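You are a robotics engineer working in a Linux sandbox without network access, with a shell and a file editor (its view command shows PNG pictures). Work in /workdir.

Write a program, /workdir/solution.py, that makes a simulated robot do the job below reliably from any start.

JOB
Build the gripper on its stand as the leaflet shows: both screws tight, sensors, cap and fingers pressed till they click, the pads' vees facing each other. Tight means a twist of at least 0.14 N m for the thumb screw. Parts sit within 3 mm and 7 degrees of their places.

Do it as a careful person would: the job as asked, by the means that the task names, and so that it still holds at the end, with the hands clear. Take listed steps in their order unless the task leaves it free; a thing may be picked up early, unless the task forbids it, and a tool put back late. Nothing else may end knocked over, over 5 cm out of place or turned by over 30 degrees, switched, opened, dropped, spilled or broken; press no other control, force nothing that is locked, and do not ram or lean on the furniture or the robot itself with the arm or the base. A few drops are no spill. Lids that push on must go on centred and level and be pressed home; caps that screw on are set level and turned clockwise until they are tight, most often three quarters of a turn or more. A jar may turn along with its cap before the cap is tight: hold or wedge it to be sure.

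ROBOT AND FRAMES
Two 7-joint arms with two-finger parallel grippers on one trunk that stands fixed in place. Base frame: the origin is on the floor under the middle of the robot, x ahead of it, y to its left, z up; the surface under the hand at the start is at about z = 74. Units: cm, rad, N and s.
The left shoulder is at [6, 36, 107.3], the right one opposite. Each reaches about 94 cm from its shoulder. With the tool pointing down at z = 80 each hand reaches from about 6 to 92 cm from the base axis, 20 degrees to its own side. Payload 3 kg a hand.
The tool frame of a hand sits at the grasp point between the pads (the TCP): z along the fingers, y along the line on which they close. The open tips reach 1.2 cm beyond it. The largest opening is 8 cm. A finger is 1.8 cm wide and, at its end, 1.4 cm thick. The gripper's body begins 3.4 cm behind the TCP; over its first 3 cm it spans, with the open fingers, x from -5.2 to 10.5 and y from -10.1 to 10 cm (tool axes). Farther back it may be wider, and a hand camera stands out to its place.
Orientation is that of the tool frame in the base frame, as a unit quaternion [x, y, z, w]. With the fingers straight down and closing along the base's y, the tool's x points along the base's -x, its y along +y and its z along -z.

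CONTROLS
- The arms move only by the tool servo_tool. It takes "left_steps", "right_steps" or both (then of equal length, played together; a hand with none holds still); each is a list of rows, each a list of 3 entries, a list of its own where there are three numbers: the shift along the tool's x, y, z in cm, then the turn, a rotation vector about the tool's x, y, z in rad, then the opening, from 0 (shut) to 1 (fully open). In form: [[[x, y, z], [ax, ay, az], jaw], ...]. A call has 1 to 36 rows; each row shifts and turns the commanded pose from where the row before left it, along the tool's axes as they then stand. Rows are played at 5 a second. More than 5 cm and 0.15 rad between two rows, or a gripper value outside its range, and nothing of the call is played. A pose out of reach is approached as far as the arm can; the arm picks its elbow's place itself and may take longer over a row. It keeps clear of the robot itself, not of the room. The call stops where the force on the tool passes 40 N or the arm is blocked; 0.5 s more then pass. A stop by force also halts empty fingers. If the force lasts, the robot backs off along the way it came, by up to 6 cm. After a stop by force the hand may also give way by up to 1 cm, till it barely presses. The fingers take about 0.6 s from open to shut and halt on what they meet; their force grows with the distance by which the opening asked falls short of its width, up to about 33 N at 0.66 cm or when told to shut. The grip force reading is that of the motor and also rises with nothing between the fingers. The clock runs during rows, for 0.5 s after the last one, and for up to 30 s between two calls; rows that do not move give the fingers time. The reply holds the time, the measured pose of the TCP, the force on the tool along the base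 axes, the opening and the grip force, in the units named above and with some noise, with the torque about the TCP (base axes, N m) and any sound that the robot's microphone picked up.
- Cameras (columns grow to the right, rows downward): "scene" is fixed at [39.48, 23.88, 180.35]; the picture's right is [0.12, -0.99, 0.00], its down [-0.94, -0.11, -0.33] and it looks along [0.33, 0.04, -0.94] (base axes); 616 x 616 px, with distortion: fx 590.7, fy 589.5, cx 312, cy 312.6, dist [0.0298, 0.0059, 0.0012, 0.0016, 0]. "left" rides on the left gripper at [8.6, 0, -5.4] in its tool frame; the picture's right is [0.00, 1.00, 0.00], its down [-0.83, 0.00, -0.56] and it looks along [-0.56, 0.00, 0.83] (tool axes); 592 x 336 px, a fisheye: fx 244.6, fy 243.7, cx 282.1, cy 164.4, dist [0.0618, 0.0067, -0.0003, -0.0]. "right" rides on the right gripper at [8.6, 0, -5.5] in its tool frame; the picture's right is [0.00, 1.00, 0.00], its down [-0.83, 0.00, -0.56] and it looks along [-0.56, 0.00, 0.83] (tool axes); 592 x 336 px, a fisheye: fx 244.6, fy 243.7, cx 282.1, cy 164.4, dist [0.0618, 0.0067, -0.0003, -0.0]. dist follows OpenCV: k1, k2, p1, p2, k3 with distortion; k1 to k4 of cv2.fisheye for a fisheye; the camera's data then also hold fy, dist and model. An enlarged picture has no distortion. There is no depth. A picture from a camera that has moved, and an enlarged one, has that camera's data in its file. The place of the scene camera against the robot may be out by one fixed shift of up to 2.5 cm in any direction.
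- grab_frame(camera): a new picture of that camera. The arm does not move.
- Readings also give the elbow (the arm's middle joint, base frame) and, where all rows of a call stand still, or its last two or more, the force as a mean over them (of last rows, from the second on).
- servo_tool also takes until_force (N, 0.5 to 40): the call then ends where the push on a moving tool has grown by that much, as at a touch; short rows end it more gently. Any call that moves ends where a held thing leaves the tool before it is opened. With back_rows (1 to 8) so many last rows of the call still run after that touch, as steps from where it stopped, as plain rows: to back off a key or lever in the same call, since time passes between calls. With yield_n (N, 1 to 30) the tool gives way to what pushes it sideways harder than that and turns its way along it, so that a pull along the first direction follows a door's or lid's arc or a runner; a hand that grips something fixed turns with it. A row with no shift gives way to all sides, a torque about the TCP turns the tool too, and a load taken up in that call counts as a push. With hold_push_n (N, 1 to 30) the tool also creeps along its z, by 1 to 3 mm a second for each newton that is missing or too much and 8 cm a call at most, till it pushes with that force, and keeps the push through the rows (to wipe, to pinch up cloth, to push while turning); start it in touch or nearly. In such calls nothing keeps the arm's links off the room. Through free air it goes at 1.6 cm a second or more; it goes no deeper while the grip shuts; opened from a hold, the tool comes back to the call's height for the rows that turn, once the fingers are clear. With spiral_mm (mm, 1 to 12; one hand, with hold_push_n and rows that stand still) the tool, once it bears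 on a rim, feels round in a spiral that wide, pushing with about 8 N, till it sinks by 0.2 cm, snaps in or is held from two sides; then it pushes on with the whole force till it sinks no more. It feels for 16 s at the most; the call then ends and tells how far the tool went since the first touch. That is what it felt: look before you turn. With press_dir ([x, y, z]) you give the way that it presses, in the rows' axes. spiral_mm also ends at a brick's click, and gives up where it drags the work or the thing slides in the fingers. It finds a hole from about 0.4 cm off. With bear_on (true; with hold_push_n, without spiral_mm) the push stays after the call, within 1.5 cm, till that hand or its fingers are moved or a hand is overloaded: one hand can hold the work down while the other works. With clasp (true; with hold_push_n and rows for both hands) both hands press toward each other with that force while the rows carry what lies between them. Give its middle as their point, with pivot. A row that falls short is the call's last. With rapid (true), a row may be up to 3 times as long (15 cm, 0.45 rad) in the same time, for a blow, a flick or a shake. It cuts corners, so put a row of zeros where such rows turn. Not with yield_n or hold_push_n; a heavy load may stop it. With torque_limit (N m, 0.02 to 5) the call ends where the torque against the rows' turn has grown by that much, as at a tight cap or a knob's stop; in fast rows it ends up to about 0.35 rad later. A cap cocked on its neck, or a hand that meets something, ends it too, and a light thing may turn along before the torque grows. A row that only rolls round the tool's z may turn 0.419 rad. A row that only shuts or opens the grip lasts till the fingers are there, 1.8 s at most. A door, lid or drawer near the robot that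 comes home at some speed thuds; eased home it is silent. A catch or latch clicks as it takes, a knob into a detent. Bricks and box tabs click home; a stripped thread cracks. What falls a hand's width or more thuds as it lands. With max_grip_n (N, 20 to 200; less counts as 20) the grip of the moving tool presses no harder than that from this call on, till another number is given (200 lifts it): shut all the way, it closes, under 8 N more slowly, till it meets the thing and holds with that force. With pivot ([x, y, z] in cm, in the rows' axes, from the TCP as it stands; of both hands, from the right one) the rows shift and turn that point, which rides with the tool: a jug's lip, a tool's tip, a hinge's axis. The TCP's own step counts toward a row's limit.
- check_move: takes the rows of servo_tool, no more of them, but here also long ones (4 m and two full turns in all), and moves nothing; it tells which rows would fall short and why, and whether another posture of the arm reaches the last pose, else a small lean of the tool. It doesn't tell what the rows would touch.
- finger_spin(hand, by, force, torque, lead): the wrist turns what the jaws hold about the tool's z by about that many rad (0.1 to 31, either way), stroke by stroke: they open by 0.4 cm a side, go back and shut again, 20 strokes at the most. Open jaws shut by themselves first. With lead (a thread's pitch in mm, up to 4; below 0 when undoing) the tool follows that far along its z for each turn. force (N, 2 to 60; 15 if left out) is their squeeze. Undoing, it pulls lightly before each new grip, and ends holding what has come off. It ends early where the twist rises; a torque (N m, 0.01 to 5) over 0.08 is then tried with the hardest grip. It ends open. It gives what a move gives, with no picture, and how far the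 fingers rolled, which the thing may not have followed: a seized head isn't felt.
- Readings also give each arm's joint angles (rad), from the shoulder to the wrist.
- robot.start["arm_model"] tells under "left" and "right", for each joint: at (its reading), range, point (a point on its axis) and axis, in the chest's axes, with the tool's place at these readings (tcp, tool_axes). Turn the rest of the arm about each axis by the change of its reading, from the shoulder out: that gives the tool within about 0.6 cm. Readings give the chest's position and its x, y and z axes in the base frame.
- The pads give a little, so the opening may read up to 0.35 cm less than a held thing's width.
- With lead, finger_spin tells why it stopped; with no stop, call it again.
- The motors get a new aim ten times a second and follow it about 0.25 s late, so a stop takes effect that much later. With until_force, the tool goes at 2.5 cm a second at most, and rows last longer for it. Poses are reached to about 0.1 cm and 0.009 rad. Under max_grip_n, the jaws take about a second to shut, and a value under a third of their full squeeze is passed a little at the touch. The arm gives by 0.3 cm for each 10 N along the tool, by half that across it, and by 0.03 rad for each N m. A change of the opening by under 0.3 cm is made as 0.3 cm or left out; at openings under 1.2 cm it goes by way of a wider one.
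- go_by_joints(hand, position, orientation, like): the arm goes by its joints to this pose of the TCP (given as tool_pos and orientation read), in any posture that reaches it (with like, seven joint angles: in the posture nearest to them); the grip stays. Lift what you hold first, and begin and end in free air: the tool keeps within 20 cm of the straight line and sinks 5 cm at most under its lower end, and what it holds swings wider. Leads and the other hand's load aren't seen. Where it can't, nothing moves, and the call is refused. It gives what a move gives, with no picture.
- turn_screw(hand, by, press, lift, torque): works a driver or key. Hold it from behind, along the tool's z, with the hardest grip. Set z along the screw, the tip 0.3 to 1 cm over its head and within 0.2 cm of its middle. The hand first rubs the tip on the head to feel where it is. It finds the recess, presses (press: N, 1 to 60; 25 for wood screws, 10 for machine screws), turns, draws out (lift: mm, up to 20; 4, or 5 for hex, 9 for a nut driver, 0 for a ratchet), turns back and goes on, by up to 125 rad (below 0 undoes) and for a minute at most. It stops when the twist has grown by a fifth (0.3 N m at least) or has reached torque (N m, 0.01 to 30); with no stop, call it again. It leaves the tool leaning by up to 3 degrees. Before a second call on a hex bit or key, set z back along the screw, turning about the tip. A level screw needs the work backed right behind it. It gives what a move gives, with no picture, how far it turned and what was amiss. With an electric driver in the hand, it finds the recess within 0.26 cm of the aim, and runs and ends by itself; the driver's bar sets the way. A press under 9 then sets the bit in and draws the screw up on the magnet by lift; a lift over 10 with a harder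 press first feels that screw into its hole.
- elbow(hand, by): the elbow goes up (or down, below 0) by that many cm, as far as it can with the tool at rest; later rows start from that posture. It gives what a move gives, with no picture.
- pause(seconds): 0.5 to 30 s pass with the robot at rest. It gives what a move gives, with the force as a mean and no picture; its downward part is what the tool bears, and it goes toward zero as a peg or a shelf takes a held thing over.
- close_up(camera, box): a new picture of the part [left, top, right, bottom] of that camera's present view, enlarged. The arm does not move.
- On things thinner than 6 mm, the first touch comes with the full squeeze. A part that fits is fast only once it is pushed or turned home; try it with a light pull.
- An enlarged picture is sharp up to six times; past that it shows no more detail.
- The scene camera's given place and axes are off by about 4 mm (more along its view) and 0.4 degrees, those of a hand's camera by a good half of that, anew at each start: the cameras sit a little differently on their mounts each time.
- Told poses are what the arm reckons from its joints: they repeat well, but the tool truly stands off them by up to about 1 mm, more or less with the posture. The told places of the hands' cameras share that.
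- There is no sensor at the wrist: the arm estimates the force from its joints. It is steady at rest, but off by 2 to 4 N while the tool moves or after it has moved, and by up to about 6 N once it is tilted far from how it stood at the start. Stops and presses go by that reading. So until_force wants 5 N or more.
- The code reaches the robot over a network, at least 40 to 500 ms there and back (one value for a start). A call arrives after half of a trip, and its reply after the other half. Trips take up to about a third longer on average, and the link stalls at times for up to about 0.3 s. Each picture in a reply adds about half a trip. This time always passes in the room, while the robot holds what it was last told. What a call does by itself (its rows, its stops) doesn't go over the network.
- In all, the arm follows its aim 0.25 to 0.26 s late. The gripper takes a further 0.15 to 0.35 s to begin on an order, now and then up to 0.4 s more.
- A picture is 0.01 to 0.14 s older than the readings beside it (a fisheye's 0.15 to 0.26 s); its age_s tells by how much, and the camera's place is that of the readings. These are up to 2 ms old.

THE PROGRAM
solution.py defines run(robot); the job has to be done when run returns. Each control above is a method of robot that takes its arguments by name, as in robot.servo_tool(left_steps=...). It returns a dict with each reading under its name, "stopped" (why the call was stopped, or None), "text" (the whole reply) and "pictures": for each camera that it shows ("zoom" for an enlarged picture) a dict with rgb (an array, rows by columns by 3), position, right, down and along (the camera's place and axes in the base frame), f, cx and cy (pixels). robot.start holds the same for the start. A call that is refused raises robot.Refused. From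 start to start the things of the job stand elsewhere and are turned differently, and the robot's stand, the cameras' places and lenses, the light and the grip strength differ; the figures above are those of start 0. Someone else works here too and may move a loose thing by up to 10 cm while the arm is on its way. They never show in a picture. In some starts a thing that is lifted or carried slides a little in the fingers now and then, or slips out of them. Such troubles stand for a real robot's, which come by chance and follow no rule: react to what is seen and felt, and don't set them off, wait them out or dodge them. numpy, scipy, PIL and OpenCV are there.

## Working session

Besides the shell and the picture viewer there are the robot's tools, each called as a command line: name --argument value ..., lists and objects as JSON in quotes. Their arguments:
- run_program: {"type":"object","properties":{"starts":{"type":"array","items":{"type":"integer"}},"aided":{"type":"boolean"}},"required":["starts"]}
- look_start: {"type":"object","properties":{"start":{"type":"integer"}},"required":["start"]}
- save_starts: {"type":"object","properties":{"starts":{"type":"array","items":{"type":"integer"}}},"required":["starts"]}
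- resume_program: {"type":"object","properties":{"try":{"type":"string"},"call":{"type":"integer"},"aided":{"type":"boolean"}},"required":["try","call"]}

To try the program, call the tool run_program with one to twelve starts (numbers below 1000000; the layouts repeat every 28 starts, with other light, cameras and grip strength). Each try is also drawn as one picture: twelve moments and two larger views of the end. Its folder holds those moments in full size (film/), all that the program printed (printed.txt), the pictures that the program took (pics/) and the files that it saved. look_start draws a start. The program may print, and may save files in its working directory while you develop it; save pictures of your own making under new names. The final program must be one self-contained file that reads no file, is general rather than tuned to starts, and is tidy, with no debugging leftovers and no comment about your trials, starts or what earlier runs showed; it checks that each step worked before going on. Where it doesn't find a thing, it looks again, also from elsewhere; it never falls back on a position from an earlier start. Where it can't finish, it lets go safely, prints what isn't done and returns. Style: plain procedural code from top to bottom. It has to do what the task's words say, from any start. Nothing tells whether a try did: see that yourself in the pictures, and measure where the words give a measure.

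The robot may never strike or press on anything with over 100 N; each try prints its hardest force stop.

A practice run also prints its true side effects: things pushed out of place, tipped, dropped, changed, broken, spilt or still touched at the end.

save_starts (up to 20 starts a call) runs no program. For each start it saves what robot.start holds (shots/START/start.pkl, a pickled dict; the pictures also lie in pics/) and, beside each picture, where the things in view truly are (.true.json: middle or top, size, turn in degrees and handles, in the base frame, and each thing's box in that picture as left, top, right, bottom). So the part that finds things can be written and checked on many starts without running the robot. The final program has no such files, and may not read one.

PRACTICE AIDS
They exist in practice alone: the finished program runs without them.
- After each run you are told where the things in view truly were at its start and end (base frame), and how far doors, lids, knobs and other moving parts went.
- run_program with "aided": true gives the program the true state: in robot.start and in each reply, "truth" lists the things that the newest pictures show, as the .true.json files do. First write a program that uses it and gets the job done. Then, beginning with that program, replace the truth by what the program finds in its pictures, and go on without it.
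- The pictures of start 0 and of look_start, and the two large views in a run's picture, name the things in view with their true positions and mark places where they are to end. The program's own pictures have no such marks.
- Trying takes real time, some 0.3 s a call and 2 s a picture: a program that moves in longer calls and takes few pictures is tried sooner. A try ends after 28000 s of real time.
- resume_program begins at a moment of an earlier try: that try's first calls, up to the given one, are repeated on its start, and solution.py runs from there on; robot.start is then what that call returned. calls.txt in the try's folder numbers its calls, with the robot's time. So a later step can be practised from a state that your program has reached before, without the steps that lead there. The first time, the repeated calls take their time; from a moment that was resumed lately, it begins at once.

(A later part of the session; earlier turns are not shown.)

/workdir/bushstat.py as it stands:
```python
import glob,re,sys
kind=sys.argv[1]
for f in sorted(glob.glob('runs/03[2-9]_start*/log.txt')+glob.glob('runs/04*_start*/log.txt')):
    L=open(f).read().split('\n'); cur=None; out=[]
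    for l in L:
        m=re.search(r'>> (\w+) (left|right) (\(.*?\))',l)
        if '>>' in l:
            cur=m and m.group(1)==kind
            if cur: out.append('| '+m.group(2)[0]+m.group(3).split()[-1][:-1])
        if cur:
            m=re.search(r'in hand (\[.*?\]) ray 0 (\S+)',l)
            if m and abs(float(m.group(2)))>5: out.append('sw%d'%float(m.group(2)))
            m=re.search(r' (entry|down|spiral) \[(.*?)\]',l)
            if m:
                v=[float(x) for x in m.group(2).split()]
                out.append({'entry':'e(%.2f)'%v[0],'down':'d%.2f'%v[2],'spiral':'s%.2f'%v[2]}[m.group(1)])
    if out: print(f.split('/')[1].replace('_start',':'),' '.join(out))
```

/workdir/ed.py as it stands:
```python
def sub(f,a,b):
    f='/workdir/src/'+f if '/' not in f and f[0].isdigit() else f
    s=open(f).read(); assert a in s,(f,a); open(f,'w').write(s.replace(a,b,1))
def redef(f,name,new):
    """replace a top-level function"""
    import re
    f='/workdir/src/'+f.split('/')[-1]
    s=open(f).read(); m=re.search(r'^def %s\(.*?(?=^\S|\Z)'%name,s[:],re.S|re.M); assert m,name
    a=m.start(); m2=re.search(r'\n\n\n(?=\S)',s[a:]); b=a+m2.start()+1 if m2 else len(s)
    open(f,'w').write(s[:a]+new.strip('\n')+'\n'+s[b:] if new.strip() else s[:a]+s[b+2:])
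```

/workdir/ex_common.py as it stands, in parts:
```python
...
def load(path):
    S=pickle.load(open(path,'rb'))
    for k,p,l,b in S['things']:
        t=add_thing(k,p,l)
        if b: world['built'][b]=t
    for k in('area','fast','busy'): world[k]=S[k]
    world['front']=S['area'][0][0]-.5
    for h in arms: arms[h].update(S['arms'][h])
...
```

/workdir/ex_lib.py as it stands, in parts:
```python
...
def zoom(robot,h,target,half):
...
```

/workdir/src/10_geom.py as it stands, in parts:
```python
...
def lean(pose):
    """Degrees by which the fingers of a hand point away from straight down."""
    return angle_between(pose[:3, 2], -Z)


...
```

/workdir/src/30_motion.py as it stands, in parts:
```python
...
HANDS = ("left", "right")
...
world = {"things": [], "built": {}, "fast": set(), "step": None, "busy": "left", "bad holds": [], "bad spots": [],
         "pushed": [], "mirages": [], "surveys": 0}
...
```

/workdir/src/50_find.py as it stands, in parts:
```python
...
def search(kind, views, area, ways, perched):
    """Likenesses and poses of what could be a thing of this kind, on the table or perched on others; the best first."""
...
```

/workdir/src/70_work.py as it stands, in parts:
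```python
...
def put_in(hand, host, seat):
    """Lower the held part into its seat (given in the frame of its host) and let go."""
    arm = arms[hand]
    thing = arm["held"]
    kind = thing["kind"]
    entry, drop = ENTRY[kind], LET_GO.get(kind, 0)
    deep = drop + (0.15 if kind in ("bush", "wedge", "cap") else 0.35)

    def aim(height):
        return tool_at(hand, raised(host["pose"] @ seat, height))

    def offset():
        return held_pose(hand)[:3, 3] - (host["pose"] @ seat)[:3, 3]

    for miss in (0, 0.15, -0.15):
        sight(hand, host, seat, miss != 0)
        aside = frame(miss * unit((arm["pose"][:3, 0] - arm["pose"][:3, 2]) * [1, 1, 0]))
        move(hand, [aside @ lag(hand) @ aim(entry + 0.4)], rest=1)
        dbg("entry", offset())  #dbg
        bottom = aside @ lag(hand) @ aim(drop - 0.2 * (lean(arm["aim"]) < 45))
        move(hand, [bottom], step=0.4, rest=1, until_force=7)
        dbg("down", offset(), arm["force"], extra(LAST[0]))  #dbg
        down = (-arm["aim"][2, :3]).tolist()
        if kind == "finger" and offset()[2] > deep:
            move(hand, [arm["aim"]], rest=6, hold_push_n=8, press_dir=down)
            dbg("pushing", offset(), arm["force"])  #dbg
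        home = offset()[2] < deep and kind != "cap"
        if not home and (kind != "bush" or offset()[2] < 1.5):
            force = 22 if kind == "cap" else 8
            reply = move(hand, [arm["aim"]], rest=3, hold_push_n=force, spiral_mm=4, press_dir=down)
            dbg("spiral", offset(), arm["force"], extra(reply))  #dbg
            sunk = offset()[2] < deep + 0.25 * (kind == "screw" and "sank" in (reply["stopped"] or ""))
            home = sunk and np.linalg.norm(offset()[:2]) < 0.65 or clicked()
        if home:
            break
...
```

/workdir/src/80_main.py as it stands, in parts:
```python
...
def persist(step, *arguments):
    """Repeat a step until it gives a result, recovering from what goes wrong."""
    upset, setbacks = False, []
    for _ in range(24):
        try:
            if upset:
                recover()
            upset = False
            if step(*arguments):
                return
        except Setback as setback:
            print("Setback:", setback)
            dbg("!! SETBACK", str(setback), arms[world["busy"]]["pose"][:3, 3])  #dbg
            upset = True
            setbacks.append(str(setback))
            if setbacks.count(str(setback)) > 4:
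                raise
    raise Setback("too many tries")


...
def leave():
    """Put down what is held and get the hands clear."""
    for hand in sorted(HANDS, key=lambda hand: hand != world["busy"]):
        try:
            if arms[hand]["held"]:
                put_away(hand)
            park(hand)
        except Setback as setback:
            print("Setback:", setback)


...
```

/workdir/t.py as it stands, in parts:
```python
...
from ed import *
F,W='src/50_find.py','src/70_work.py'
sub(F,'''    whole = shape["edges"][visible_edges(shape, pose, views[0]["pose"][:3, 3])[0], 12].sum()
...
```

```bash
cd /workdir && for k in wedge piston housing cover cap; do echo == $k; python3 bushstat.py $k | awk '{n=gsub(/e\(/,"e("); t++; if (n>1 || /sw/) print} END {print t " runs"}'; done; for k in jaw screw sensor finger pad; do echo == $k; python3 bushstat.py $k | awk '{n=gsub(/e\(/,"e("); t++; if (n>2 || /sw/) print} END {print t " runs"}'; done
```

```text
== wedge
035:137 | l0 e(-0.00) d1.43 s1.23 e(-0.01) d1.20 s1.21 e(-0.07) d1.17 s1.18 | l0 e(-0.08) d1.19 s1.18 e(0.05) d1.19 s1.20 e(-0.03) d1.17 s1.17 | l0 e(-0.01) d1.16 s1.15 e(0.04) d1.41 s1.10 e(-0.00) d1.37 s0.83 | l0 e(0.08) d1.40 s1.19 e(-0.00) d1.39 s0.79
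47 runs
== piston
49 runs
== housing
54 runs
== cover
45 runs
== cap
42 runs
== jaw
033:6 | l0 | l0 e(-0.04) d0.08 | r0 | r70 e(-0.04) d1.38 s1.29 sw-13 e(-0.16) d1.34 s0.68 sw-10 e(0.13) d1.37 s0.64
035:136 | l-14 e(-0.06) d-0.01 | l27 e(-0.05) d0.48 s0.50 sw-12 e(-0.01) d1.53 s0.66 sw16 e(-0.02) d0.54 s0.55 | l0 e(-0.00) d0.09
035:137 | l0 e(-0.02) d1.36 s0.26 sw10 e(0.03) d1.32 s0.10 e(0.01) d0.28 | r0 e(-0.09) d1.49 s1.10 sw-11 | r0 e(-0.08) d1.32 s-0.05
036:139 | r0 e(0.09) d1.33 s-0.08 | r7 e(-0.02) d1.30 s1.00 sw15 e(-0.13) d1.32 s1.09 sw7 e(0.14) d0.03
037:155 | l0 e(-0.07) d1.20 s1.03 sw11 e(-0.12) d1.29 s1.08 sw8 e(0.11) d-0.02 | l21 e(-0.00) d-0.05
47 runs
== screw
035:137 | l66 | l66 e(0.01) d0.89 | l68 | r60 e(-0.22) d1.86 s1.26 e(-0.06) d1.80 s1.24 e(0.15) d1.84 s1.83 | r73 | r73 e(0.25) d1.73 s1.66 sw16 e(0.07) d1.50 s0.86 e(0.02) d1.47 s0.91 | r60 | r60 e(-0.11) d1.84 s1.22 sw-16 e(-0.04) d1.84 s1.81 e(0.04) d1.85 s1.77 | r73 e(0.03) d1.61 s1.07 sw17 e(0.11) d1.55 s0.63 | r60 e(-0.01) d1.71 s0.41 | r60 | l60
44 runs
== sensor
41 runs
== finger
40 runs
== pad
38 runs
```

```bash
cd /workdir && python3 - <<'E'
import sys
sys.path.insert(0,'/workdir')
from ed import *
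sub('70_work.py','''    deep = drop + (0.15 if kind in ("bush", "wedge", "cap") else 0.35)

''','''
''')
sub('70_work.py','''        down = (-arm["aim"][2, :3]).tolist()
''','''        down = (-arm["aim"][2, :3]).tolist()
        deep = drop + (0.15 if kind in ("bush", "wedge", "cap") else 0.35)
        if kind == "bush" and lean(arm["aim"]) > 15:
            deep += 0.35  # leaning fingers meet the channel's walls sooner, with the bush already on the piston
''')
E
grep -n "def put_in" -A48 src/70_work.py; grep -n -B6 -A12 "did not get hold" runs/037_start152/log.txt | cut -c1-200
```

```text
211:def put_in(hand, host, seat):
212-    """Lower the held part into its seat (given in the frame of its host) and let go."""
213-    arm = arms[hand]
214-    thing = arm["held"]
215-    kind = thing["kind"]
216-    entry, drop = ENTRY[kind], LET_GO.get(kind, 0)
217-
218-    def aim(height):
219-        return tool_at(hand, raised(host["pose"] @ seat, height))
220-
221-    def offset():
222-        return held_pose(hand)[:3, 3] - (host["pose"] @ seat)[:3, 3]
223-
224-    for miss in (0, 0.15, -0.15):
225-        sight(hand, host, seat, miss != 0)
226-        aside = frame(miss * unit((arm["pose"][:3, 0] - arm["pose"][:3, 2]) * [1, 1, 0]))
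227-        move(hand, [aside @ lag(hand) @ aim(entry + 0.4)], rest=1)
228-        dbg("entry", offset())  #dbg
229-        bottom = aside @ lag(hand) @ aim(drop - 0.2 * (lean(arm["aim"]) < 45))
230-        move(hand, [bottom], step=0.4, rest=1, until_force=7)
231-        dbg("down", offset(), arm["force"], extra(LAST[0]))  #dbg
232-        down = (-arm["aim"][2, :3]).tolist()
233-        deep = drop + (0.15 if kind in ("bush", "wedge", "cap") else 0.35)
234-        if kind == "bush" and lean(arm["aim"]) > 15:
235-            deep += 0.35  # leaning fingers meet the channel's walls sooner, with the bush already on the piston
236-        if kind == "finger" and offset()[2] > deep:
237-            move(hand, [arm["aim"]], rest=6, hold_push_n=8, press_dir=down)
238-            dbg("pushing", offset(), arm["force"])  #dbg
239-        home = offset()[2] < deep and kind != "cap"
240-        if not home and (kind != "bush" or offset()[2] < 1.5):
241-            force = 22 if kind == "cap" else 8
242-            reply = move(hand, [arm["aim"]], rest=3, hold_push_n=force, spiral_mm=4, press_dir=down)
243-            dbg("spiral", offset(), arm["force"], extra(reply))  #dbg
244-            sunk = offset()[2] < deep + 0.25 * (kind == "screw" and "sank" in (reply["stopped"] or ""))
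245-            home = sunk and np.linalg.norm(offset()[:2]) < 0.65 or clicked()
246-        if home:
247-            break
248-        move(hand, [raised(arm["aim"], entry + 1.2 - offset()[2])], step=0.5, rest=1)
249-    else:
250-        raise Setback("the %s does not go in" % kind)
251-    let_go(hand, host["pose"] @ seat, 0.9)
252-    thing["loose"], world["built"][world["step"]] = False, thing
253-    move(hand, [raised(arm["aim"], entry + 2)], step=1.5)
254-
255-
256-def seated(view, thing, rises):
257-    """How well a picture shows a part in its seat, at which of the rises above its place, and how far aside."""
258-    finds = []
259-    for rise in rises:
101-138:23 refit jaw [-.07 .29 0. ] .69 .27 170
102-138:23 confirm jaw .70 0 [-.06 -.15 0. ] TRUE None
103-138:24 >> cover left (cover 0 .30 y 0 0)
104-141:24 look cover (.90 .90) [-.1 .03 0. ] TRUE None
105-143:25 at part [-.05 -.16 -.48] True
106-143:25 width 7.04 5.60
107:143:25 !! SETBACK the fingers did not get hold of the cover [80.05 41.68 75.72]
108-149:25 gone cover .06
109-149:27 missing []
110-149:27 >> cover left (cover -2 .30 y 0 0)
111-151:27 look cover (.97 .97) [-.04 .04 .09] TRUE None
112-153:28 at part [ 0. -.03 -0. ] False
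113-154:28 width 5.56 5.60
114-157:28 in hand [.01 .09 .02] ray 0 -.04 (.73 .73) TRUE None
115-157:28 refit housing [ .03 .03 -0. ] .17 .89 161
116-157:28 refit housing [ .03 .03 -0. ] .17 .89 161
117-158:29 entry [-.02 .01 2.35]
118-159:29 down [ .03 -.01 -.01] [-1.6 .2 1.5] []
119-162:29 refit cover [-.02 .02 -.03] .08 1.06 269
```

```bash
cd /workdir && cat > slipstat.py <<'E'
import glob,re,pickle,numpy as np
rows=[]
for f in sorted(glob.glob('runs/03[2-9]_start*/log.txt')+glob.glob('runs/04*_start*/log.txt')):
    d=f.rsplit('/',1)[0]
    ks=sorted((int(re.search(r'_(\d+)_\d+\.pkl',k).group(1)),k) for k in glob.glob(d+'/k_*.pkl'))
    for l in open(f):
        m=re.search(r'^(\d+):\d+ !! SETBACK the (\w+) slipped out of the fingers \[(.*?)\]',l)
        if not m: continue
        c,kind,p=int(m.group(1)),m.group(2),np.array(m.group(3).split(),float)
        before=[k for n,k in ks if n<=c]; after=[k for n,k in ks if n>c and 'round' in k][:1]
        old=[t[1][:3,3] for t in pickle.load(open(before[-1],'rb'))['things'] if t[0]==kind] if before else []
        dist=None
        for k in after:
            T=[t[1][:3,3] for t in pickle.load(open(k,'rb'))['things'] if t[0]==kind and t[2] and not any(np.linalg.norm(t[1][:3,3]-o)<1 for o in old)]
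            if T: dist=min(np.linalg.norm((t-p)[:2]) for t in T)
        rows.append((p[2]-74,kind,dist,d.split('/')[1]))
for r in sorted(rows,key=lambda r:r[0]): print('%5.1f %-7s %s %s'%(r[0],r[1],'%5.1f'%r[2] if r[2] is not None else '  >16',r[3]))
E
python3 slipstat.py
```

```text
  3.2 cover     >16 035_start131
  3.2 cover     >16 035_start131
  3.3 cover     7.5 035_start131
  3.3 cover     >16 035_start131
  3.4 sensor    >16 032_start124
  3.4 finger    >16 036_start134
  3.5 finger    >16 036_start144
  3.5 jaw       4.2 033_start6
  3.6 screw     4.1 037_start155
  3.6 finger    >16 037_start151
  3.9 sensor    3.7 036_start131
  4.0 bush      >16 034_start3
  4.3 cap       1.1 032_start122
  5.1 jaw       0.9 032_start124
  5.2 jaw       >16 034_start10
  5.4 jaw       >16 036_start134
  5.8 piston    >16 035_start131
  5.8 piston    >16 035_start135
  5.8 piston    >16 034_start3
  7.8 finger    3.6 035_start135
  7.9 finger    4.7 032_start118
  8.0 screw    11.7 034_start3
  8.1 finger    1.3 036_start141
  8.3 housing   4.3 034_start21
  8.4 screw     1.1 035_start135
  8.5 cover     >16 035_start127
  9.9 bush      0.6 033_start6
 10.3 jaw       1.6 035_start135
 10.3 cover     >16 036_start131
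 10.6 cover     >16 036_start139
 10.7 screw    15.9 036_start131
 10.9 housing   >16 032_start114
 11.9 wedge     2.1 035_start130
 12.0 bush      >16 032_start122
 12.0 housing   2.8 034_start6
 12.1 jaw       6.6 037_start152
 12.2 bush      2.3 034_start10
 12.3 screw     5.9 037_start155
 14.1 piston    3.6 032_start118
 14.2 cover     >16 032_start121
 14.3 sensor    >16 035_start132
 14.5 sensor    3.3 032_start118
 14.5 cap      13.5 036_start145
 14.7 cover     8.1 035_start131
 15.0 sensor    5.8 032_start118
 15.7 sensor    3.8 037_start151
 15.9 cover     9.9 035_start134
 16.0 sensor    >16 035_start134
 16.0 cap      10.5 032_start122
 16.1 cap       9.5 035_start130
 16.1 finger    6.5 034_start3
 16.1 piston    >16 036_start145
 16.1 screw     6.2 036_start131
 18.3 finger    >16 036_start139
 19.9 finger    4.9 035_start127
 19.9 sensor    1.4 037_start153
 20.0 finger   15.6 037_start151
 20.0 screw     1.3 032_start121
```

```bash
cd /workdir && python3 - <<'E'
import sys
sys.path.insert(0,'/workdir')
from ed import *
sub('80_main.py','''    """Put down what is held and get the hands clear."""
    for hand in sorted(HANDS, key=lambda hand: hand != world["busy"]):
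''','''    """Put down what is held and get the hands clear, with three tries for each hand."""
    for hand in 3 * sorted(HANDS, key=lambda hand: hand != world["busy"]):
''')
sub('80_main.py','''    except Setback as setback:
        print("Not finished (%s). Still to be mounted: %s." % (setback, ", ".join(to_do)))
''','''    except Exception as reason:
        print("Not finished (%s). Still to be mounted: %s." % (reason, ", ".join(to_do)))
''')
E
cat src/40_camera.py src/50_find.py; sed -n 325,344p src/10_geom.py
```

```text
# ------------------------------------------------------------------ the hand cameras

CAMERA = frame((8.6, 0, -5.45), np.array([[0, -0.829, -0.559], [1, 0, 0], [0, -0.559, 0.829]]))
FINGER_LINES = np.array([
    [[0.88, 0.94, -0.42], [0.88, 0.93, 0.73]], [[0.88, 1.42, -0.42], [0.88, 1.42, 0.73]],
    [[0.7, 0.25, 1.14], [0.7, 1.3, 1.14]], [[-0.88, 0.15, -0.52], [-0.88, 0.75, -0.52]],
    [[0.91, 1.57, -0.62], [0.98, 2.4, -1.97]], [[-0.88, 0.81, -0.62], [-1.04, 1.52, -1.77]],
    [[-0.7, 0.84, -0.52], [0.6, 0.84, -0.52]], [[0.88, 1.0, -0.52], [0.88, 1.35, -0.52]],
    [[0.88, 0.15, -0.52], [0.88, 0.8, -0.52]]])
BODY_LINE = np.array([[1.42, -3.0, -3.4], [1.42, 3.0, -3.4]])


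def picture(hand, window):
    """An enlarged view, with the camera's place corrected."""
    arm = arms[hand]
    view = make_view(call("close_up", camera=hand, box=[int(v) for v in window])["pictures"]["zoom"])
    view["pose"] = view["pose"] @ arm["mount"]
    view["hand"] = [(hand_shape(round(arm["width"], 1), False), arm["pose"])]
    view["camera"], view["table"] = hand, arm.get("table")
    return view


def picture_of(hand, point, radius):
    """An enlarged view of a ball round a point."""
    lens = arms[hand]["lens"]
    ray = apply(inv(arms[hand]["pose"] @ CAMERA), point)
    off = np.arctan2(np.hypot(ray[0], ray[1]), ray[2])
    middle = np.array([lens["cx"], lens["cy"]]) + lens["f"] * off * (1 + 0.06 * off ** 2) * unit(ray[:2])
    limits = np.array(lens["rgb"].shape[1::-1])
    half = np.clip(lens["f"] * np.arctan(radius / np.linalg.norm(ray)), 50, limits[1] / 2)
    middle = np.clip(middle, half, limits - half)
    return picture(hand, np.r_[middle - half, middle + half])


def finger_marks(width):
    lines = [line * [1, s, 1] + [0, s * width / 2, 0] for line in FINGER_LINES for s in (-1, 1)]
    return line_shape(lines + [BODY_LINE], X, 12)


def calibrate(hand):
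    """Find how the camera really sits on its mount from where it sees the fingers."""
    arm = arms[hand]
    arm["mount"], shots = np.eye(4), []
    for width, windows in ((2, [(205, 185, 355, 335)]), (8, [(105, 205, 235, 335), (335, 205, 465, 335)])):
        grip(hand, width, rest=3)
        for window in windows:
            view = picture(hand, window)
            shots.append((dict(view, pose=inv(arm["pose"]) @ view["pose"]), finger_marks(width)))
    told, still = shots[0][0]["pose"], np.eye(4)
    offsets = grid(np.arange(-0.7, 0.71, 0.05), np.arange(-0.7, 0.71, 0.05), np.arange(-1.4, 1.41, 0.1))
    scores = sum(slide_search(view, edge_flow(view, 3), marks, still, -offsets @ told[:3, :3].T)
                 for view, marks in shots)
    values = np.r_[offsets[np.argmax(scores)], 0, 0, 0]

    def seen(v):
        return [(dict(view, pose=told @ twist(v)), marks, still) for view, marks in shots]

    for reach in (8, 6, 4, 3, 3):
        matches = [match_edges(*shot, reach) for shot in seen(values)]
        values = robust_solve(lambda v: np.concatenate([edge_errors(*s, m) for s, m in zip(seen(v), matches)]),
                              np.concatenate([m["weights"] for m in matches]), values,
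                              np.array([0.2, 0.2, 0.4, 0.003, 0.003, 0.003]), reach / 3)
    arm["mount"] = twist(values)


def viewpoint(point, distance, yaw, pitch):
    """Pose from which the point lies in the middle of the picture's part that the fingers leave free."""
    pose = tool_pose((0, 0, 0), yaw, pitch)
    return frame(point - apply(pose @ CAMERA, distance * np.array([0, -0.2, 0.98]))) @ pose


# ------------------------------------------------------------------ finding things

HUES = {"orange": (-55, 14), "coral": (-29, 14), "red": (-5, 12), "brass": (-76, 16), "yellow": (-80, 16),
        "green": (-143, 30), "blue": (123, 30)}
MAIN_COLOUR = {"stand": "orange", "rack": "black", "rest": "black", "bush": "brass", "wedge": "red", "jaw": "black",
               "cap": "green", "sensor": "yellow", "finger": "blue", "pad": "coral"}
LEDGES = ("stand", "rack", "rest", "housing", "cover")  # things on which a part that falls can stay


def table_colour(view):
    """The commonest colour of the view, which is the table's in a view from high above."""
    return np.median(view["rgb"][100:-100:4, 100:-100:4].reshape(-1, 3), 0)


def colour_map(view, colour):
    """How well each pixel suits the colour, from 0 to 1."""
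    if colour not in view:
        log = np.log((cv2.GaussianBlur(view["rgb"], (0, 0), 1.0) + 8) / (view["table"] + 8)).astype(np.float32)
        red, blue, light = log[..., 0] - log[..., 1] + 0.04, log[..., 2] - log[..., 1] - 0.11, log.mean(2)
        strength = np.hypot(red, blue)
        if colour in HUES:
            hue, room = HUES[colour]
            off = np.abs(wrap(np.degrees(np.arctan2(blue, red)) - hue))
            view[colour] = ramp(strength, 0.25, 0.45) * ramp(off, 1.5 * room, 0.75 * room)
        elif colour == "black":
            view[colour] = ramp(strength, 0.5, 0.3) * ramp(light, -0.3, -0.8)
        else:
            view[colour] = ramp(strength, 0.45, 0.25) * ramp(light, -1.7, -1.2)
    return view[colour]


def placed(things):
    return [(thing["shape"], thing["pose"]) for thing in things]


def others_than(*things):
    return placed([other for other in world["things"] if not any(other is thing for thing in things)])


def uncovered(view, others, border=3):
    """1 where neither the hand nor a known thing is in the picture."""
    mask = np.ones(view["rgb"].shape[:2], np.float32)
    for shape, pose in view["hand"] + others:
        for solid in shape["solids"]:
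            corners = apply(pose, solid["corners"])
            if apply(inv(view["pose"]), corners)[:, 2].min() > 1:
                cv2.fillConvexPoly(mask, cv2.convexHull(np.round(project(view, corners)).astype(np.int32)), 0)
    return cv2.erode(mask, np.ones((2 * border + 1,) * 2))


def colour_support(view, shape, pose, others):
    """Share of the shape's visible bulk that has the right colour."""
    suits, counts = [], []
    for solid in shape["solids"]:
        stride = len(solid["skin"]) // 60 + 1
        points = apply(pose, solid["skin"][::stride])
        pixels = project(view, points + 0.15 * (points.mean(0) - points))
        seen = in_picture(view, pixels)
        for other in others + [(dict(shape, solids=[s for s in shape["solids"] if s is not solid]), pose)]:
            seen &= ~hidden(*other, view["pose"][:3, 3], points)
        if seen.any():
            suits.append(sample(colour_map(view, solid["colour"]), pixels[None, seen]).mean())
            counts.append(seen.sum() * stride)
    return np.average(suits, weights=counts) if suits else 0.0


def likeness(views, shape, pose, others):
    """How well the pictures bear out a shape at a pose, by its edges and its colours (0 to 1)."""
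    total = weight = 0
    for view in views:
        hiding = view["hand"] + others
        own = fit_pose([view], shape, pose, (0.1, 0.1, 0.01, 0.001, 0.001, 0.003), (4, 3), others)
        support, length = edge_support(view, shape, own, hiding)
        total += length * support * np.sqrt(colour_support(view, shape, own, hiding))
        weight += length
    return total / max(weight, 0.3 * edge_length(views[0], shape, pose))


def edge_length(view, shape, pose):
    return shape["edges"][visible_edges(shape, pose, view["pose"][:3, 3])[0], 12].sum()


def best_find(view, shape, finds):
    """Of several (likeness, pose) for one thing, the one that explains the most of the picture."""
    return max(finds, key=lambda find: (find[0] - 0.25) * np.sqrt(edge_length(view, shape, find[1])))


def scale_at(view, point):
    """Pixels per cm."""
    return view["f"] / max(apply(inv(view["pose"]), point)[2], 1)


def views_of(views, point, border=10):
    """The views that show the point, the one that has it nearest to its middle first."""
    showing = [view for view in views if in_picture(view, project(view, point), border)]
    return sorted(showing, key=lambda view: np.linalg.norm(project(view, point) - len(view["rgb"]) / 2))


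def open_ground(view, perched):
    """Where in a picture a thing is to be sought: not on what is known, unless it may lie on top of that."""
    ledges = [thing for thing in world["things"] if perched and thing["kind"] in LEDGES]
    mask = uncovered(view, others_than(*ledges))
    for thing in ledges:
        index = visible_edges(thing["shape"], thing["pose"], view["pose"][:3, 3], others_than(thing))[0]
        for pixel in project(view, apply(thing["pose"], thing["shape"]["edges"][index, :3])):
            cv2.circle(mask, np.clip(pixel, -99, 9999).astype(int).tolist(), 4, 0, -1)
    return mask


def ledge_heights(shape, spots):
    """The z of what a thing would come to lie on at each of the spots (x, y)."""
    tops = obstacles([thing for thing in world["things"] if thing["loose"] or thing["kind"] == "leaflet"])
    under = cKDTree(tops[:, :2]).query_ball_point(spots, 0.45 * np.median(shape["size"]))
    return np.array([tops[index, 2].max(initial=TABLE) for index in under])


def likely_spots(kind, views, area, perched):
    """Places within the area (low corner, high corner) where the pictures hint at a thing of this kind."""
    shape, colour = SHAPES[kind], MAIN_COLOUR.get(kind)
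    xs, ys = (np.arange(low, high, 0.4) for low, high in zip(*area))
    points = grid(xs, ys, [TABLE])
    if perched:
        points[:, 2] = ledge_heights(shape, points[:, :2])
    points = points.reshape(len(xs), len(ys), 3)
    hints, seen = np.zeros((2, len(xs), len(ys)))
    for view in views:
        hint = colour_map(view, colour or "metal") * view["open"]
        if not colour:
            hint = hint * np.linalg.norm(edge_flow(view, 1.0), axis=2)
        pixels = project(view, points + 0.7 * min(shape["size"]) * Z)
        hints += sample(cv2.blur(hint.astype(np.float32), (5, 5)), pixels) * in_picture(view, pixels)
        seen += in_picture(view, pixels)
    hints *= (points[..., 2] > TABLE + 0.5) == perched
    spread = min(shape["radius"], 4) / 0.4
    hints = ndimage.gaussian_filter(hints / np.maximum(seen, 1), 0.5 * spread)
    spots = []
    floor = 0.15 * hints.max() + 1e-3
    while len(spots) < 8 and hints.max() > floor:
        i, j = np.unravel_index(np.argmax(hints), hints.shape)
        spots.append(points[i, j])
        hints[np.hypot(xs[:, None] - xs[i], ys - ys[j]) < max(shape["radius"] * 0.8, 2.2)] = 0
    return spots


def pose_guesses(kind, views, spot, ways):
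    """Poses round a spot, for each way of lying and each turn the best one, with their scores."""
    shape, guesses = SHAPES[kind], []
    step = 0.12 + 0.025 * shape["radius"]
    reach = np.arange(-9, 10) * step if shape["radius"] < 3 else np.arange(-15, 16) * step
    offsets = grid(reach, reach, [0])
    views = views_of(views, spot)[:2]
    flows = [edge_flow(view, min(round(0.6 * step * scale_at(view, spot) + 0.5), 6)) * view["open"][..., None]
             for view in views]
    for way in ways if views else []:
        span = 360 / REPEATS[kind] if way[1] % 180 == 0 else 360
        for yaw in np.arange(0, span, np.degrees(2.2 * step / shape["radius"])):
            pose = frame(spot) @ turn(Z, yaw) @ lying(kind, way)
            scores = np.mean([slide_search(view, flow, shape, pose, offsets) for view, flow in zip(views, flows)], 0)
            guesses.append((scores.max(), frame(offsets[np.argmax(scores)]) @ pose))
    return sorted(guesses, key=lambda guess: -guess[0])


ON_TABLE = (0.5, 0.5, 0.05, 0.01, 0.01, 0.2)
PROPPED = (0.5, 0.5, 0.5, 0.15, 0.15, 0.2)


def overlap(shape, pose, others, margin):
    """Share of a shape's skin that lies within the margin of the other things."""
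    points = apply(pose, shape["skin"][::3])
    return np.any([np.zeros(len(points), bool)] + [inside(solid["planes"], apply(inv(place), points), margin)
                                                   for other, place in others for solid in other["solids"]], 0).mean()


def at_rest(kind, pose):
    """The pose in which a part lies flat on the table, if there is one close to this; else None."""
    shape, up = SHAPES[kind], pose[2, :3]
    ups = [(turn(*way) @ spin)[2, :3] for way in LIES.get(kind, [(X, 0)]) for spin in spins(kind)]
    nearest = pose[:3, :3] @ max(ups, key=lambda other: other @ up)
    level = about(apply(pose, shape["middle"]), twist(np.r_[0, 0, 0, np.cross(nearest, Z)])) @ pose
    height = lowest(kind, level) - TABLE
    return raised(level, -height) if angle_between(nearest, Z) < 4 and abs(height) < 0.5 else None


def settle(kind, views, pose, others):
    """Fit a guess to the pictures: flat on the table, or else propped up on something. Gives likeness and pose."""
    shape, level = SHAPES[kind], at_rest(kind, pose)
    middle = apply(pose, shape["middle"])
    views = views_of(views, middle, -5 * shape["radius"])[:3]
    if not views:
        return 0, pose
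    others = [(s, p) for s, p in others if np.linalg.norm(apply(p, s["middle"]) - middle) < s["radius"] + 14]
    first = max((0.25 + 0.04 * shape["radius"]) * scale_at(views[0], middle), 4)
    reaches = (first, 0.6 * first + 1, 0.3 * first + 2, 3)
    fits, starts = [fit_pose(views, shape, pose if level is None else level, ON_TABLE, reaches, others)], []
    if kind in TWINS:
        twin = fits[0] @ about(shape["middle"], turn(TWINS[kind], 180))
        fits = sorted(fits + [fit_pose(views, shape, twin, ON_TABLE, reaches, others)], key=lambda fit: -fit[2, 2])
    if kind == "cover":
        starts = [raised(pose, 1) @ turn(Y, tilt) for tilt in (-10, 0, 10)]
    elif kind in LIES and (level is None or overlap(shape, fits[0], others, 0.2)):
        axes = (X, Y, -X, -Y) if lowest(kind, pose) > TABLE + 1 else ()
        starts = fits[:1] + [about(middle, turn(axis, 25)) @ fits[0] for axis in axes]
    for start in starts:
        propped = fit_pose(views, shape, start, PROPPED, reaches[:1] + reaches, others)
        level = at_rest(kind, propped)
        fits.append(propped if level is None else fit_pose(views, shape, level, ON_TABLE, reaches[2:], others))
    finds = [(likeness(views, shape, fit, others) - 0.03 * (abs(fit[2, 2] - fits[0][2, 2]) > 1e-3), fit) for fit in fits
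             if lowest(kind, fit) > TABLE - 0.3 and overlap(shape, fit, others, -0.2) < 0.25]
    return max(finds, key=lambda find: find[0], default=(0, pose))


def search(kind, views, area, ways, perched):
    """Likenesses and poses of what could be a thing of this kind, on the table or perched on others; the best first."""
    shape, others = SHAPES[kind], others_than()
    for view in views:
        view["open"] = open_ground(view, perched)
    guesses = [pose_guesses(kind, views, spot, ways) for spot in likely_spots(kind, views, area, perched)]
    guesses = sorted([group for group in guesses if group], key=lambda group: -group[0][0])
    finds = []
    for group in guesses:
        known = any(score > 0.5 and np.linalg.norm(apply(pose - group[0][1], shape["middle"])) < 1
                    for score, pose in finds)
        if group[0][0] > 0.55 * guesses[0][0][0] and not known:
            fits = [settle(kind, views, pose, others) for _, pose in group[:2 + len(ways)]]
            finds.append(best_find(views[0], shape, fits))
    middles = np.array([apply(pose, shape["middle"]) for _, pose in finds])
    finds = [best_find(views[0], shape, [finds[k] for k in np.nonzero(np.linalg.norm(middles - middle, axis=1) < 1)[0]])
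             for middle in middles]
    mirages = [place for other, place in world["mirages"] if other == kind]
    finds = [(score - 0.1 * sum(np.linalg.norm(apply(pose, shape["middle"]) - place) < 1.5 for place in mirages), pose)
             for score, pose in finds]
    return sorted(finds, key=lambda find: -find[0])


def find_leaflet(views, stand):
    """The leaflet stands somewhere behind the stand and faces the robot."""
    face = SHAPES["leaflet"]["corners"][[0, 1, 5, 4]]
    shape, guesses = line_shape(zip(face, np.roll(face, -1, 0)), Z - Y, 40), []
    flows = [edge_flow(view, 2) * uncovered(view, [])[..., None] for view in views]
    offsets = grid(np.arange(-12, 12, 0.5), np.arange(-30, 30, 0.7), [0])
    for yaw in np.arange(-126, -54, 1.5):
        pose = frame(stand[:3, 3] + 18 * X) @ turn(Z, yaw)
        scores = sum(slide_search(view, flow, shape, pose, offsets) for view, flow in zip(views, flows))
        guesses.append((scores.max(), frame(offsets[np.argmax(scores)]) @ pose))
    return fit_pose(views, shape, max(guesses, key=lambda guess: guess[0])[1], (2, 2, 0.05, 0.01, 0.01, 0.1), (8, 5, 3))


def find_front_edge(views):
    """The x of the table's near edge."""
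    line, xs = line_shape([np.array([[0, -25, 0], [0, 35, 0]])], Z, 120), np.arange(40, 62, 0.1)
    scores = sum(slide_search(view, edge_flow(view, 1.5), line, shift(50, 0, TABLE), grid(xs - 50, [0], [0]))
                 for view in views)
    return xs[np.argmax(scores)]


COUNTS = {"finger": 2, "wedge": 1, "pad": 2, "sensor": 2, "bush": 1, "housing": 1, "cover": 1, "rest": 1, "jaw": 2,
          "screw": 2, "piston": 1, "cap": 1}


def sure(kind):
    """The likeness above which a find is believed."""
    return {"stand": 0.5, "rack": 0.35, "housing": 0.55, "cover": 0.55, "screw": 0.36, "piston": 0.5}.get(kind, 0.45)


def add_thing(kind, pose, loose=True):
    thing = {"kind": kind, "shape": SHAPES[kind], "pose": pose, "loose": loose, "moved": False}
    world["things"].append(thing)
    return thing


def forget(thing):
    world["things"] = [other for other in world["things"] if other is not thing]
    world["built"] = {step: other for step, other in world["built"].items() if other is not thing}


def things_of(kind):
    return [thing for thing in world["things"] if thing["kind"] == kind]


def discover(kind, views, area, count, ways=1, perched=False):
    """Add up to count things of a kind that are not known yet; gives those that it found."""
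    found, shape = [], SHAPES[kind]
    for score, pose in search(kind, views, area, all_ways(kind)[:ways], perched):
        if len(found) < count and score > sure(kind) and overlap(shape, pose, placed(found), 0.02) < 0.1:
            found.append(add_thing(kind, pose, kind in HOLDS))
    return found


def find_cap(views, rack):
    """The cap stands in one of the rack's holes."""
    shape, others = SHAPES["cap"], placed([rack])
    poses = [rack["pose"] @ shift(x, 0, 2.2) for x in (-10, -5, 0, 5, 10)]
    finds = [(likeness(views_of(views, pose[:3, 3])[:2], shape, pose, others), pose)
             for pose in poses if views_of(views, pose[:3, 3])]
    score, pose = max(finds, key=lambda find: find[0], default=(0, None))
    if score > 0.3:
        add_thing("cap", pose)


def find_missing(views, area, ways=1):
    """Look in the pictures for the things not known yet, lying in one of their first so many ways."""
    area = np.maximum(area[0], world["area"][0]), np.minimum(area[1], world["area"][1])
    if not things_of("rack"):
        discover("rack", views, area, 1)
    if things_of("rack") and not things_of("cap"):
        find_cap(views, things_of("rack")[0])
    for kind, count in COUNTS.items():
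        if len(things_of(kind)) < count:
            discover(kind, views, area, count - len(things_of(kind)), ways)
        return np.zeros(len(offsets))
    back = inv(view["pose"])
    local = apply(back @ pose, edges[:, :3]).astype(np.float32) + (offsets @ back[:3, :3].T).astype(np.float32)[:, None]
    depth = np.maximum(local[..., 2], 1e-3) / np.float32(view["f"])
    columns, rows = (local[..., k] / depth + np.float32(view["centre"][k]) for k in (0, 1))
    found = cv2.remap(flow, columns, rows, cv2.INTER_LINEAR)
    return agreement(found, edge_pixels(view, edges, pose)[1].astype(np.float32)) @ weights / weights.sum()


def edge_flow(view, blur):
    """Edge direction at each pixel as a vector at twice the gradient's angle, of length 1 on a clear edge."""
    if ("flow", blur) not in view:
        dx, dy = (cv2.Sobel(view["tone"], cv2.CV_32F, a, 1 - a) / 8 for a in (1, 0))
        flow = cv2.GaussianBlur(np.dstack([(dx * dx - dy * dy).sum(2), 2 * (dx * dy).sum(2)]), (0, 0), blur)
        view["flow", blur] = flow / (np.linalg.norm(flow, axis=2, keepdims=True) + 12 / blur)
    return view["flow", blur]


def grid(*axes):
    return np.stack(np.meshgrid(*axes, indexing="ij"), -1).reshape(-1, len(axes)).astype(float)
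```

```bash
cd /workdir; ls pics | head -80; ls start0 start0/pics
```

```text
d29.png
d31.png
d38.png
d39.png
d41.png
d44.png
d45.png
d50.png
d52.png
d55.png
m0.png
m1.png
m2.png
start0:
pics

start0/pics:
000_left.json
000_left.png
000_right.json
000_right.png
000_scene.json
000_scene.png
```

look_start --start 0

```text
t: 0.0
left_tool_pos: [45.71, 31.5, 100.71]
left_orientation: [0.0, 1.0, 0.0, 0.0]
left_ft_force: [0.0, 0.0, 0.0]
left_wrist_torque: [0.0, 0.0, 0.0]
left_gripper_width: 8.0
left_gripper_force: 0.1
left_joint angles: [0.024, -0.367, 0.087, 2.634, 0.042, 0.873, 0.082]
left_elbow: [2.29, 35.41, 139.69]
right_tool_pos: [51.01, -10.72, 107.85]
right_orientation: [0.0, 1.0, -0.001, -0.001]
right_ft_force: [0.0, 0.0, 0.0]
right_wrist_torque: [0.0, 0.0, 0.0]
right_gripper_width: 8.0
right_gripper_force: 0.1
right_joint angles: [0.419, -0.096, 0.091, 2.162, 0.009, 1.079, 0.504]
right_elbow: [10.4, -33.2, 139.5]
chest position: [0.01, 0.01, 107.3]
chest axes: [[1.0, 0.0, 0.0], [0.0, 1.0, 0.0], [0.0, 0.0, 1.0]]
pictures: runs/038_start0/pics/000_scene.png, runs/038_start0/pics/000_right.png, runs/038_start0/pics/000_left.png
```

```bash
cd /workdir && ls runs | head -30; python3 -c "
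import json
d=json.load(open('shots/0/pics/000_scene.true.json'))
for k in d: print(k, type(d[k]))
for t in d['things']: print(t)
" | cut -c1-400
```

```text
003_start0
004_start0
005_start0
006_start0
007_start0
008_start0
009_start0
010_start0
010_start1
010_start2
010_start3
010_start4
010_start5
011_start13
011_start22
011_start27
011_start6
012_start0
013_start0
014_start29
014_start31
014_start38
014_start39
014_start41
014_start44
014_start45
014_start50
014_start52
014_start55
015_start39
time_s <class 'float'>
things <class 'list'>
{'name': 'gripper housing', 'centre': [81.6, 56.0, 76.4], 'size': [11.0, 5.6, 4.8], 'yaw': -125.0, 'tilt': 0, 'foot_top_z': [74.0, 78.8], 'box': [136, 235, 203, 300]}
{'name': 'steel piston', 'centre': [78.2, 12.5, 75.8], 'size': [2.0, 2.0, 3.6], 'yaw': 32.0, 'tilt': 0, 'foot_top_z': [74.0, 77.6], 'box': [391, 305, 402, 318]}
{'name': 'brass bush', 'centre': [71.6, 36.9, 74.5], 'size': [2.4, 2.4, 1.0], 'yaw': -73.0, 'tilt': 0, 'foot_top_z': [74.0, 75.0], 'box': [257, 326, 270, 339]}
{'name': 'red wedge', 'centre': [81.0, 19.4, 74.6], 'size': [3.2, 2.4, 1.3], 'yaw': 98.0, 'tilt': 0, 'foot_top_z': [74.0, 75.3], 'box': [353, 287, 370, 302]}
{'name': 'base jaw', 'centre': [74.3, 6.9, 75.6], 'size': [3.7, 2.5, 3.3], 'yaw': -61.0, 'tilt': 0, 'foot_top_z': [74.0, 77.3], 'box': [414, 326, 438, 345]}
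{'name': 'orange vee pad', 'centre': [59.2, -7.1, 74.9], 'size': [2.0, 2.2, 1.8], 'yaw': 48.0, 'tilt': 0, 'foot_top_z': [74.0, 75.8], 'box': [492, 417, 512, 436]}
{'name': 'base jaw', 'centre': [81.9, -2.9, 75.6], 'size': [3.7, 2.5, 3.3], 'yaw': 73.0, 'tilt': 0, 'foot_top_z': [74.0, 77.3], 'box': [467, 293, 492, 313]}
{'name': 'orange vee pad', 'centre': [55.9, -13.7, 74.9], 'size': [2.0, 2.2, 1.8], 'yaw': -59.0, 'tilt': 0, 'foot_top_z': [74.0, 75.8], 'box': [530, 442, 546, 460]}
{'name': 'cover plate', 'centre': [65.5, 51.6, 74.2], 'size': [11.0, 5.6, 0.5], 'yaw': -71.0, 'tilt': 0, 'foot_top_z': [74.0, 74.5], 'box': [147, 334, 211, 375]}
{'name': 'blue finger', 'centre': [60.1, 13.1, 74.9], 'size': [2.0, 2.0, 5.9], 'yaw': -140.0, 'tilt': 94, 'foot_top_z': [73.7, 76.1], 'box': [372, 390, 398, 423]}
{'name': 'blue finger', 'centre': [73.3, -14.1, 74.9], 'size': [2.0, 2.0, 5.9], 'yaw': -70.0, 'tilt': 94, 'foot_top_z': [73.7, 76.1], 'box': [523, 347, 559, 364]}
{'name': 'thumb screw', 'centre': [80.4, 38.2, 74.7], 'size': [1.8, 1.8, 3.9], 'yaw': 122.0, 'tilt': 81, 'foot_top_z': [73.4, 76.1], 'box': [254, 282, 274, 295]}
{'name': 'yellow sensor', 'centre': [57.5, 27.2, 74.6], 'size': [1.3, 1.3, 3.8], 'yaw': 30.0, 'tilt': 90, 'foot_top_z': [74.0, 75.3], 'box': [300, 403, 313, 424]}
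{'name': 'thumb screw', 'centre': [64.5, 18.2, 74.8], 'size': [1.8, 1.8, 3.9], 'yaw': -64.0, 'tilt': 81, 'foot_top_z': [73.4, 76.1], 'box': [352, 369, 365, 392]}
{'name': 'yellow sensor', 'centre': [80.4, 6.8, 74.6], 'size': [1.3, 1.3, 3.8], 'yaw': 68.0, 'tilt': 90, 'foot_top_z': [74.0, 75.3], 'box': [418, 300, 438, 313]}
{'name': 'grease cap', 'centre': [66.7, -11.0, 77.0], 'size': [1.6, 1.6, 1.6], 'yaw': -90.0, 'tilt': 0, 'foot_top_z': [76.2, 77.8], 'box': [523, 379, 534, 389]}
```

View /workdir/runs/038_start0/pics/000_scene.png

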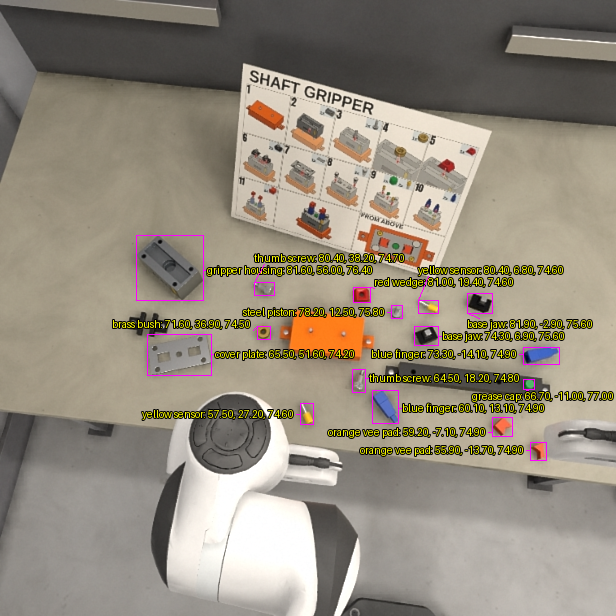

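```bash
cd /workdir && ls runs/003_start0 runs/003_start0/pics runs/004_start0/pics runs/005_start0/pics | head -60; ls runs/037_start147/pics | head -20
```

```text
runs/003_start0:
calls.txt
film
film.png
pics
printed.txt
solution.py

runs/003_start0/pics:
000_left.json
000_left.png
000_right.json
000_right.png
000_scene.json
000_scene.png
001_zoom.json
001_zoom.png

runs/004_start0/pics:
000_left.json
000_left.png
000_right.json
000_right.png
000_scene.json
000_scene.png
001_zoom.json
001_zoom.png
002_zoom.json
002_zoom.png
003_zoom.json
003_zoom.png
004_zoom.json
004_zoom.png
005_zoom.json
005_zoom.png
006_zoom.json
006_zoom.png
007_zoom.json
007_zoom.png
008_zoom.json
008_zoom.png
009_zoom.json
009_zoom.png
010_zoom.json
010_zoom.png
011_zoom.json
011_zoom.png
012_zoom.json
012_zoom.png

runs/005_start0/pics:
000_left.json
000_left.png
000_right.json
000_right.png
000_scene.json
000_scene.png
003_scene.json
003_scene.png
004_zoom.json
000_left.json
000_left.png
000_right.json
000_right.png
000_scene.json
000_scene.png
005_zoom.json
005_zoom.png
008_zoom.json
008_zoom.png
009_zoom.json
009_zoom.png
010_zoom.json
010_zoom.png
015_zoom.json
015_zoom.png
017_zoom.json
017_zoom.png
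018_zoom.json
018_zoom.png
```

```bash
cd /workdir && python3 - <<'E'
from PIL import Image
import glob
fs=sorted(glob.glob('runs/004_start0/pics/*zoom.png'))
W=Image.new('RGB',(4*300,3*300))
for i,f in enumerate(fs[:12]):
    im=Image.open(f).convert('RGB'); im.thumbnail((300,300)); W.paste(im,(300*(i%4),300*(i//4)))
W.save('pics/m0.png')
E
```

```text
(no output)
```

View /workdir/pics/m0.png

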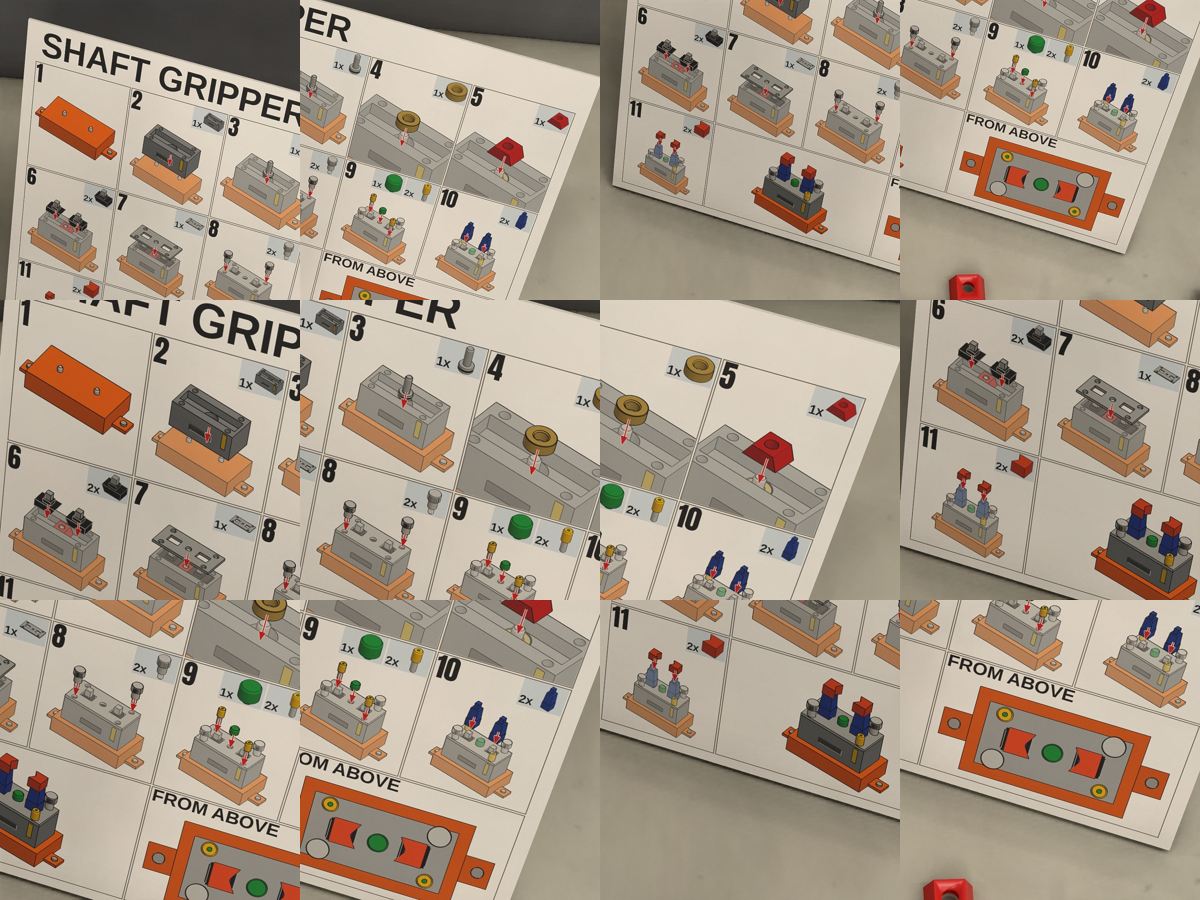

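```bash
cd /workdir && ls runs/037_start147/film; python3 - <<'E'
from PIL import Image
ims=[Image.open('runs/037_start%d/film.png'%s).convert('RGB') for s in (147,148)]
print(ims[0].size)
w,h=ims[0].size
W=Image.new('RGB',(w,h))
for i,im in enumerate(ims):
    W.paste(im.crop((0,h//2,w,h)),(0,i*(h//2)))
W.save('pics/m0.png')
E
```

```text
00_0s.png
01_25s.png
02_48s.png
03_93s.png
04_169s.png
05_219s.png
06_274s.png
07_343s.png
08_543s.png
09_766s.png
10_950s.png
11_1115s.png
(1280, 1000)
```

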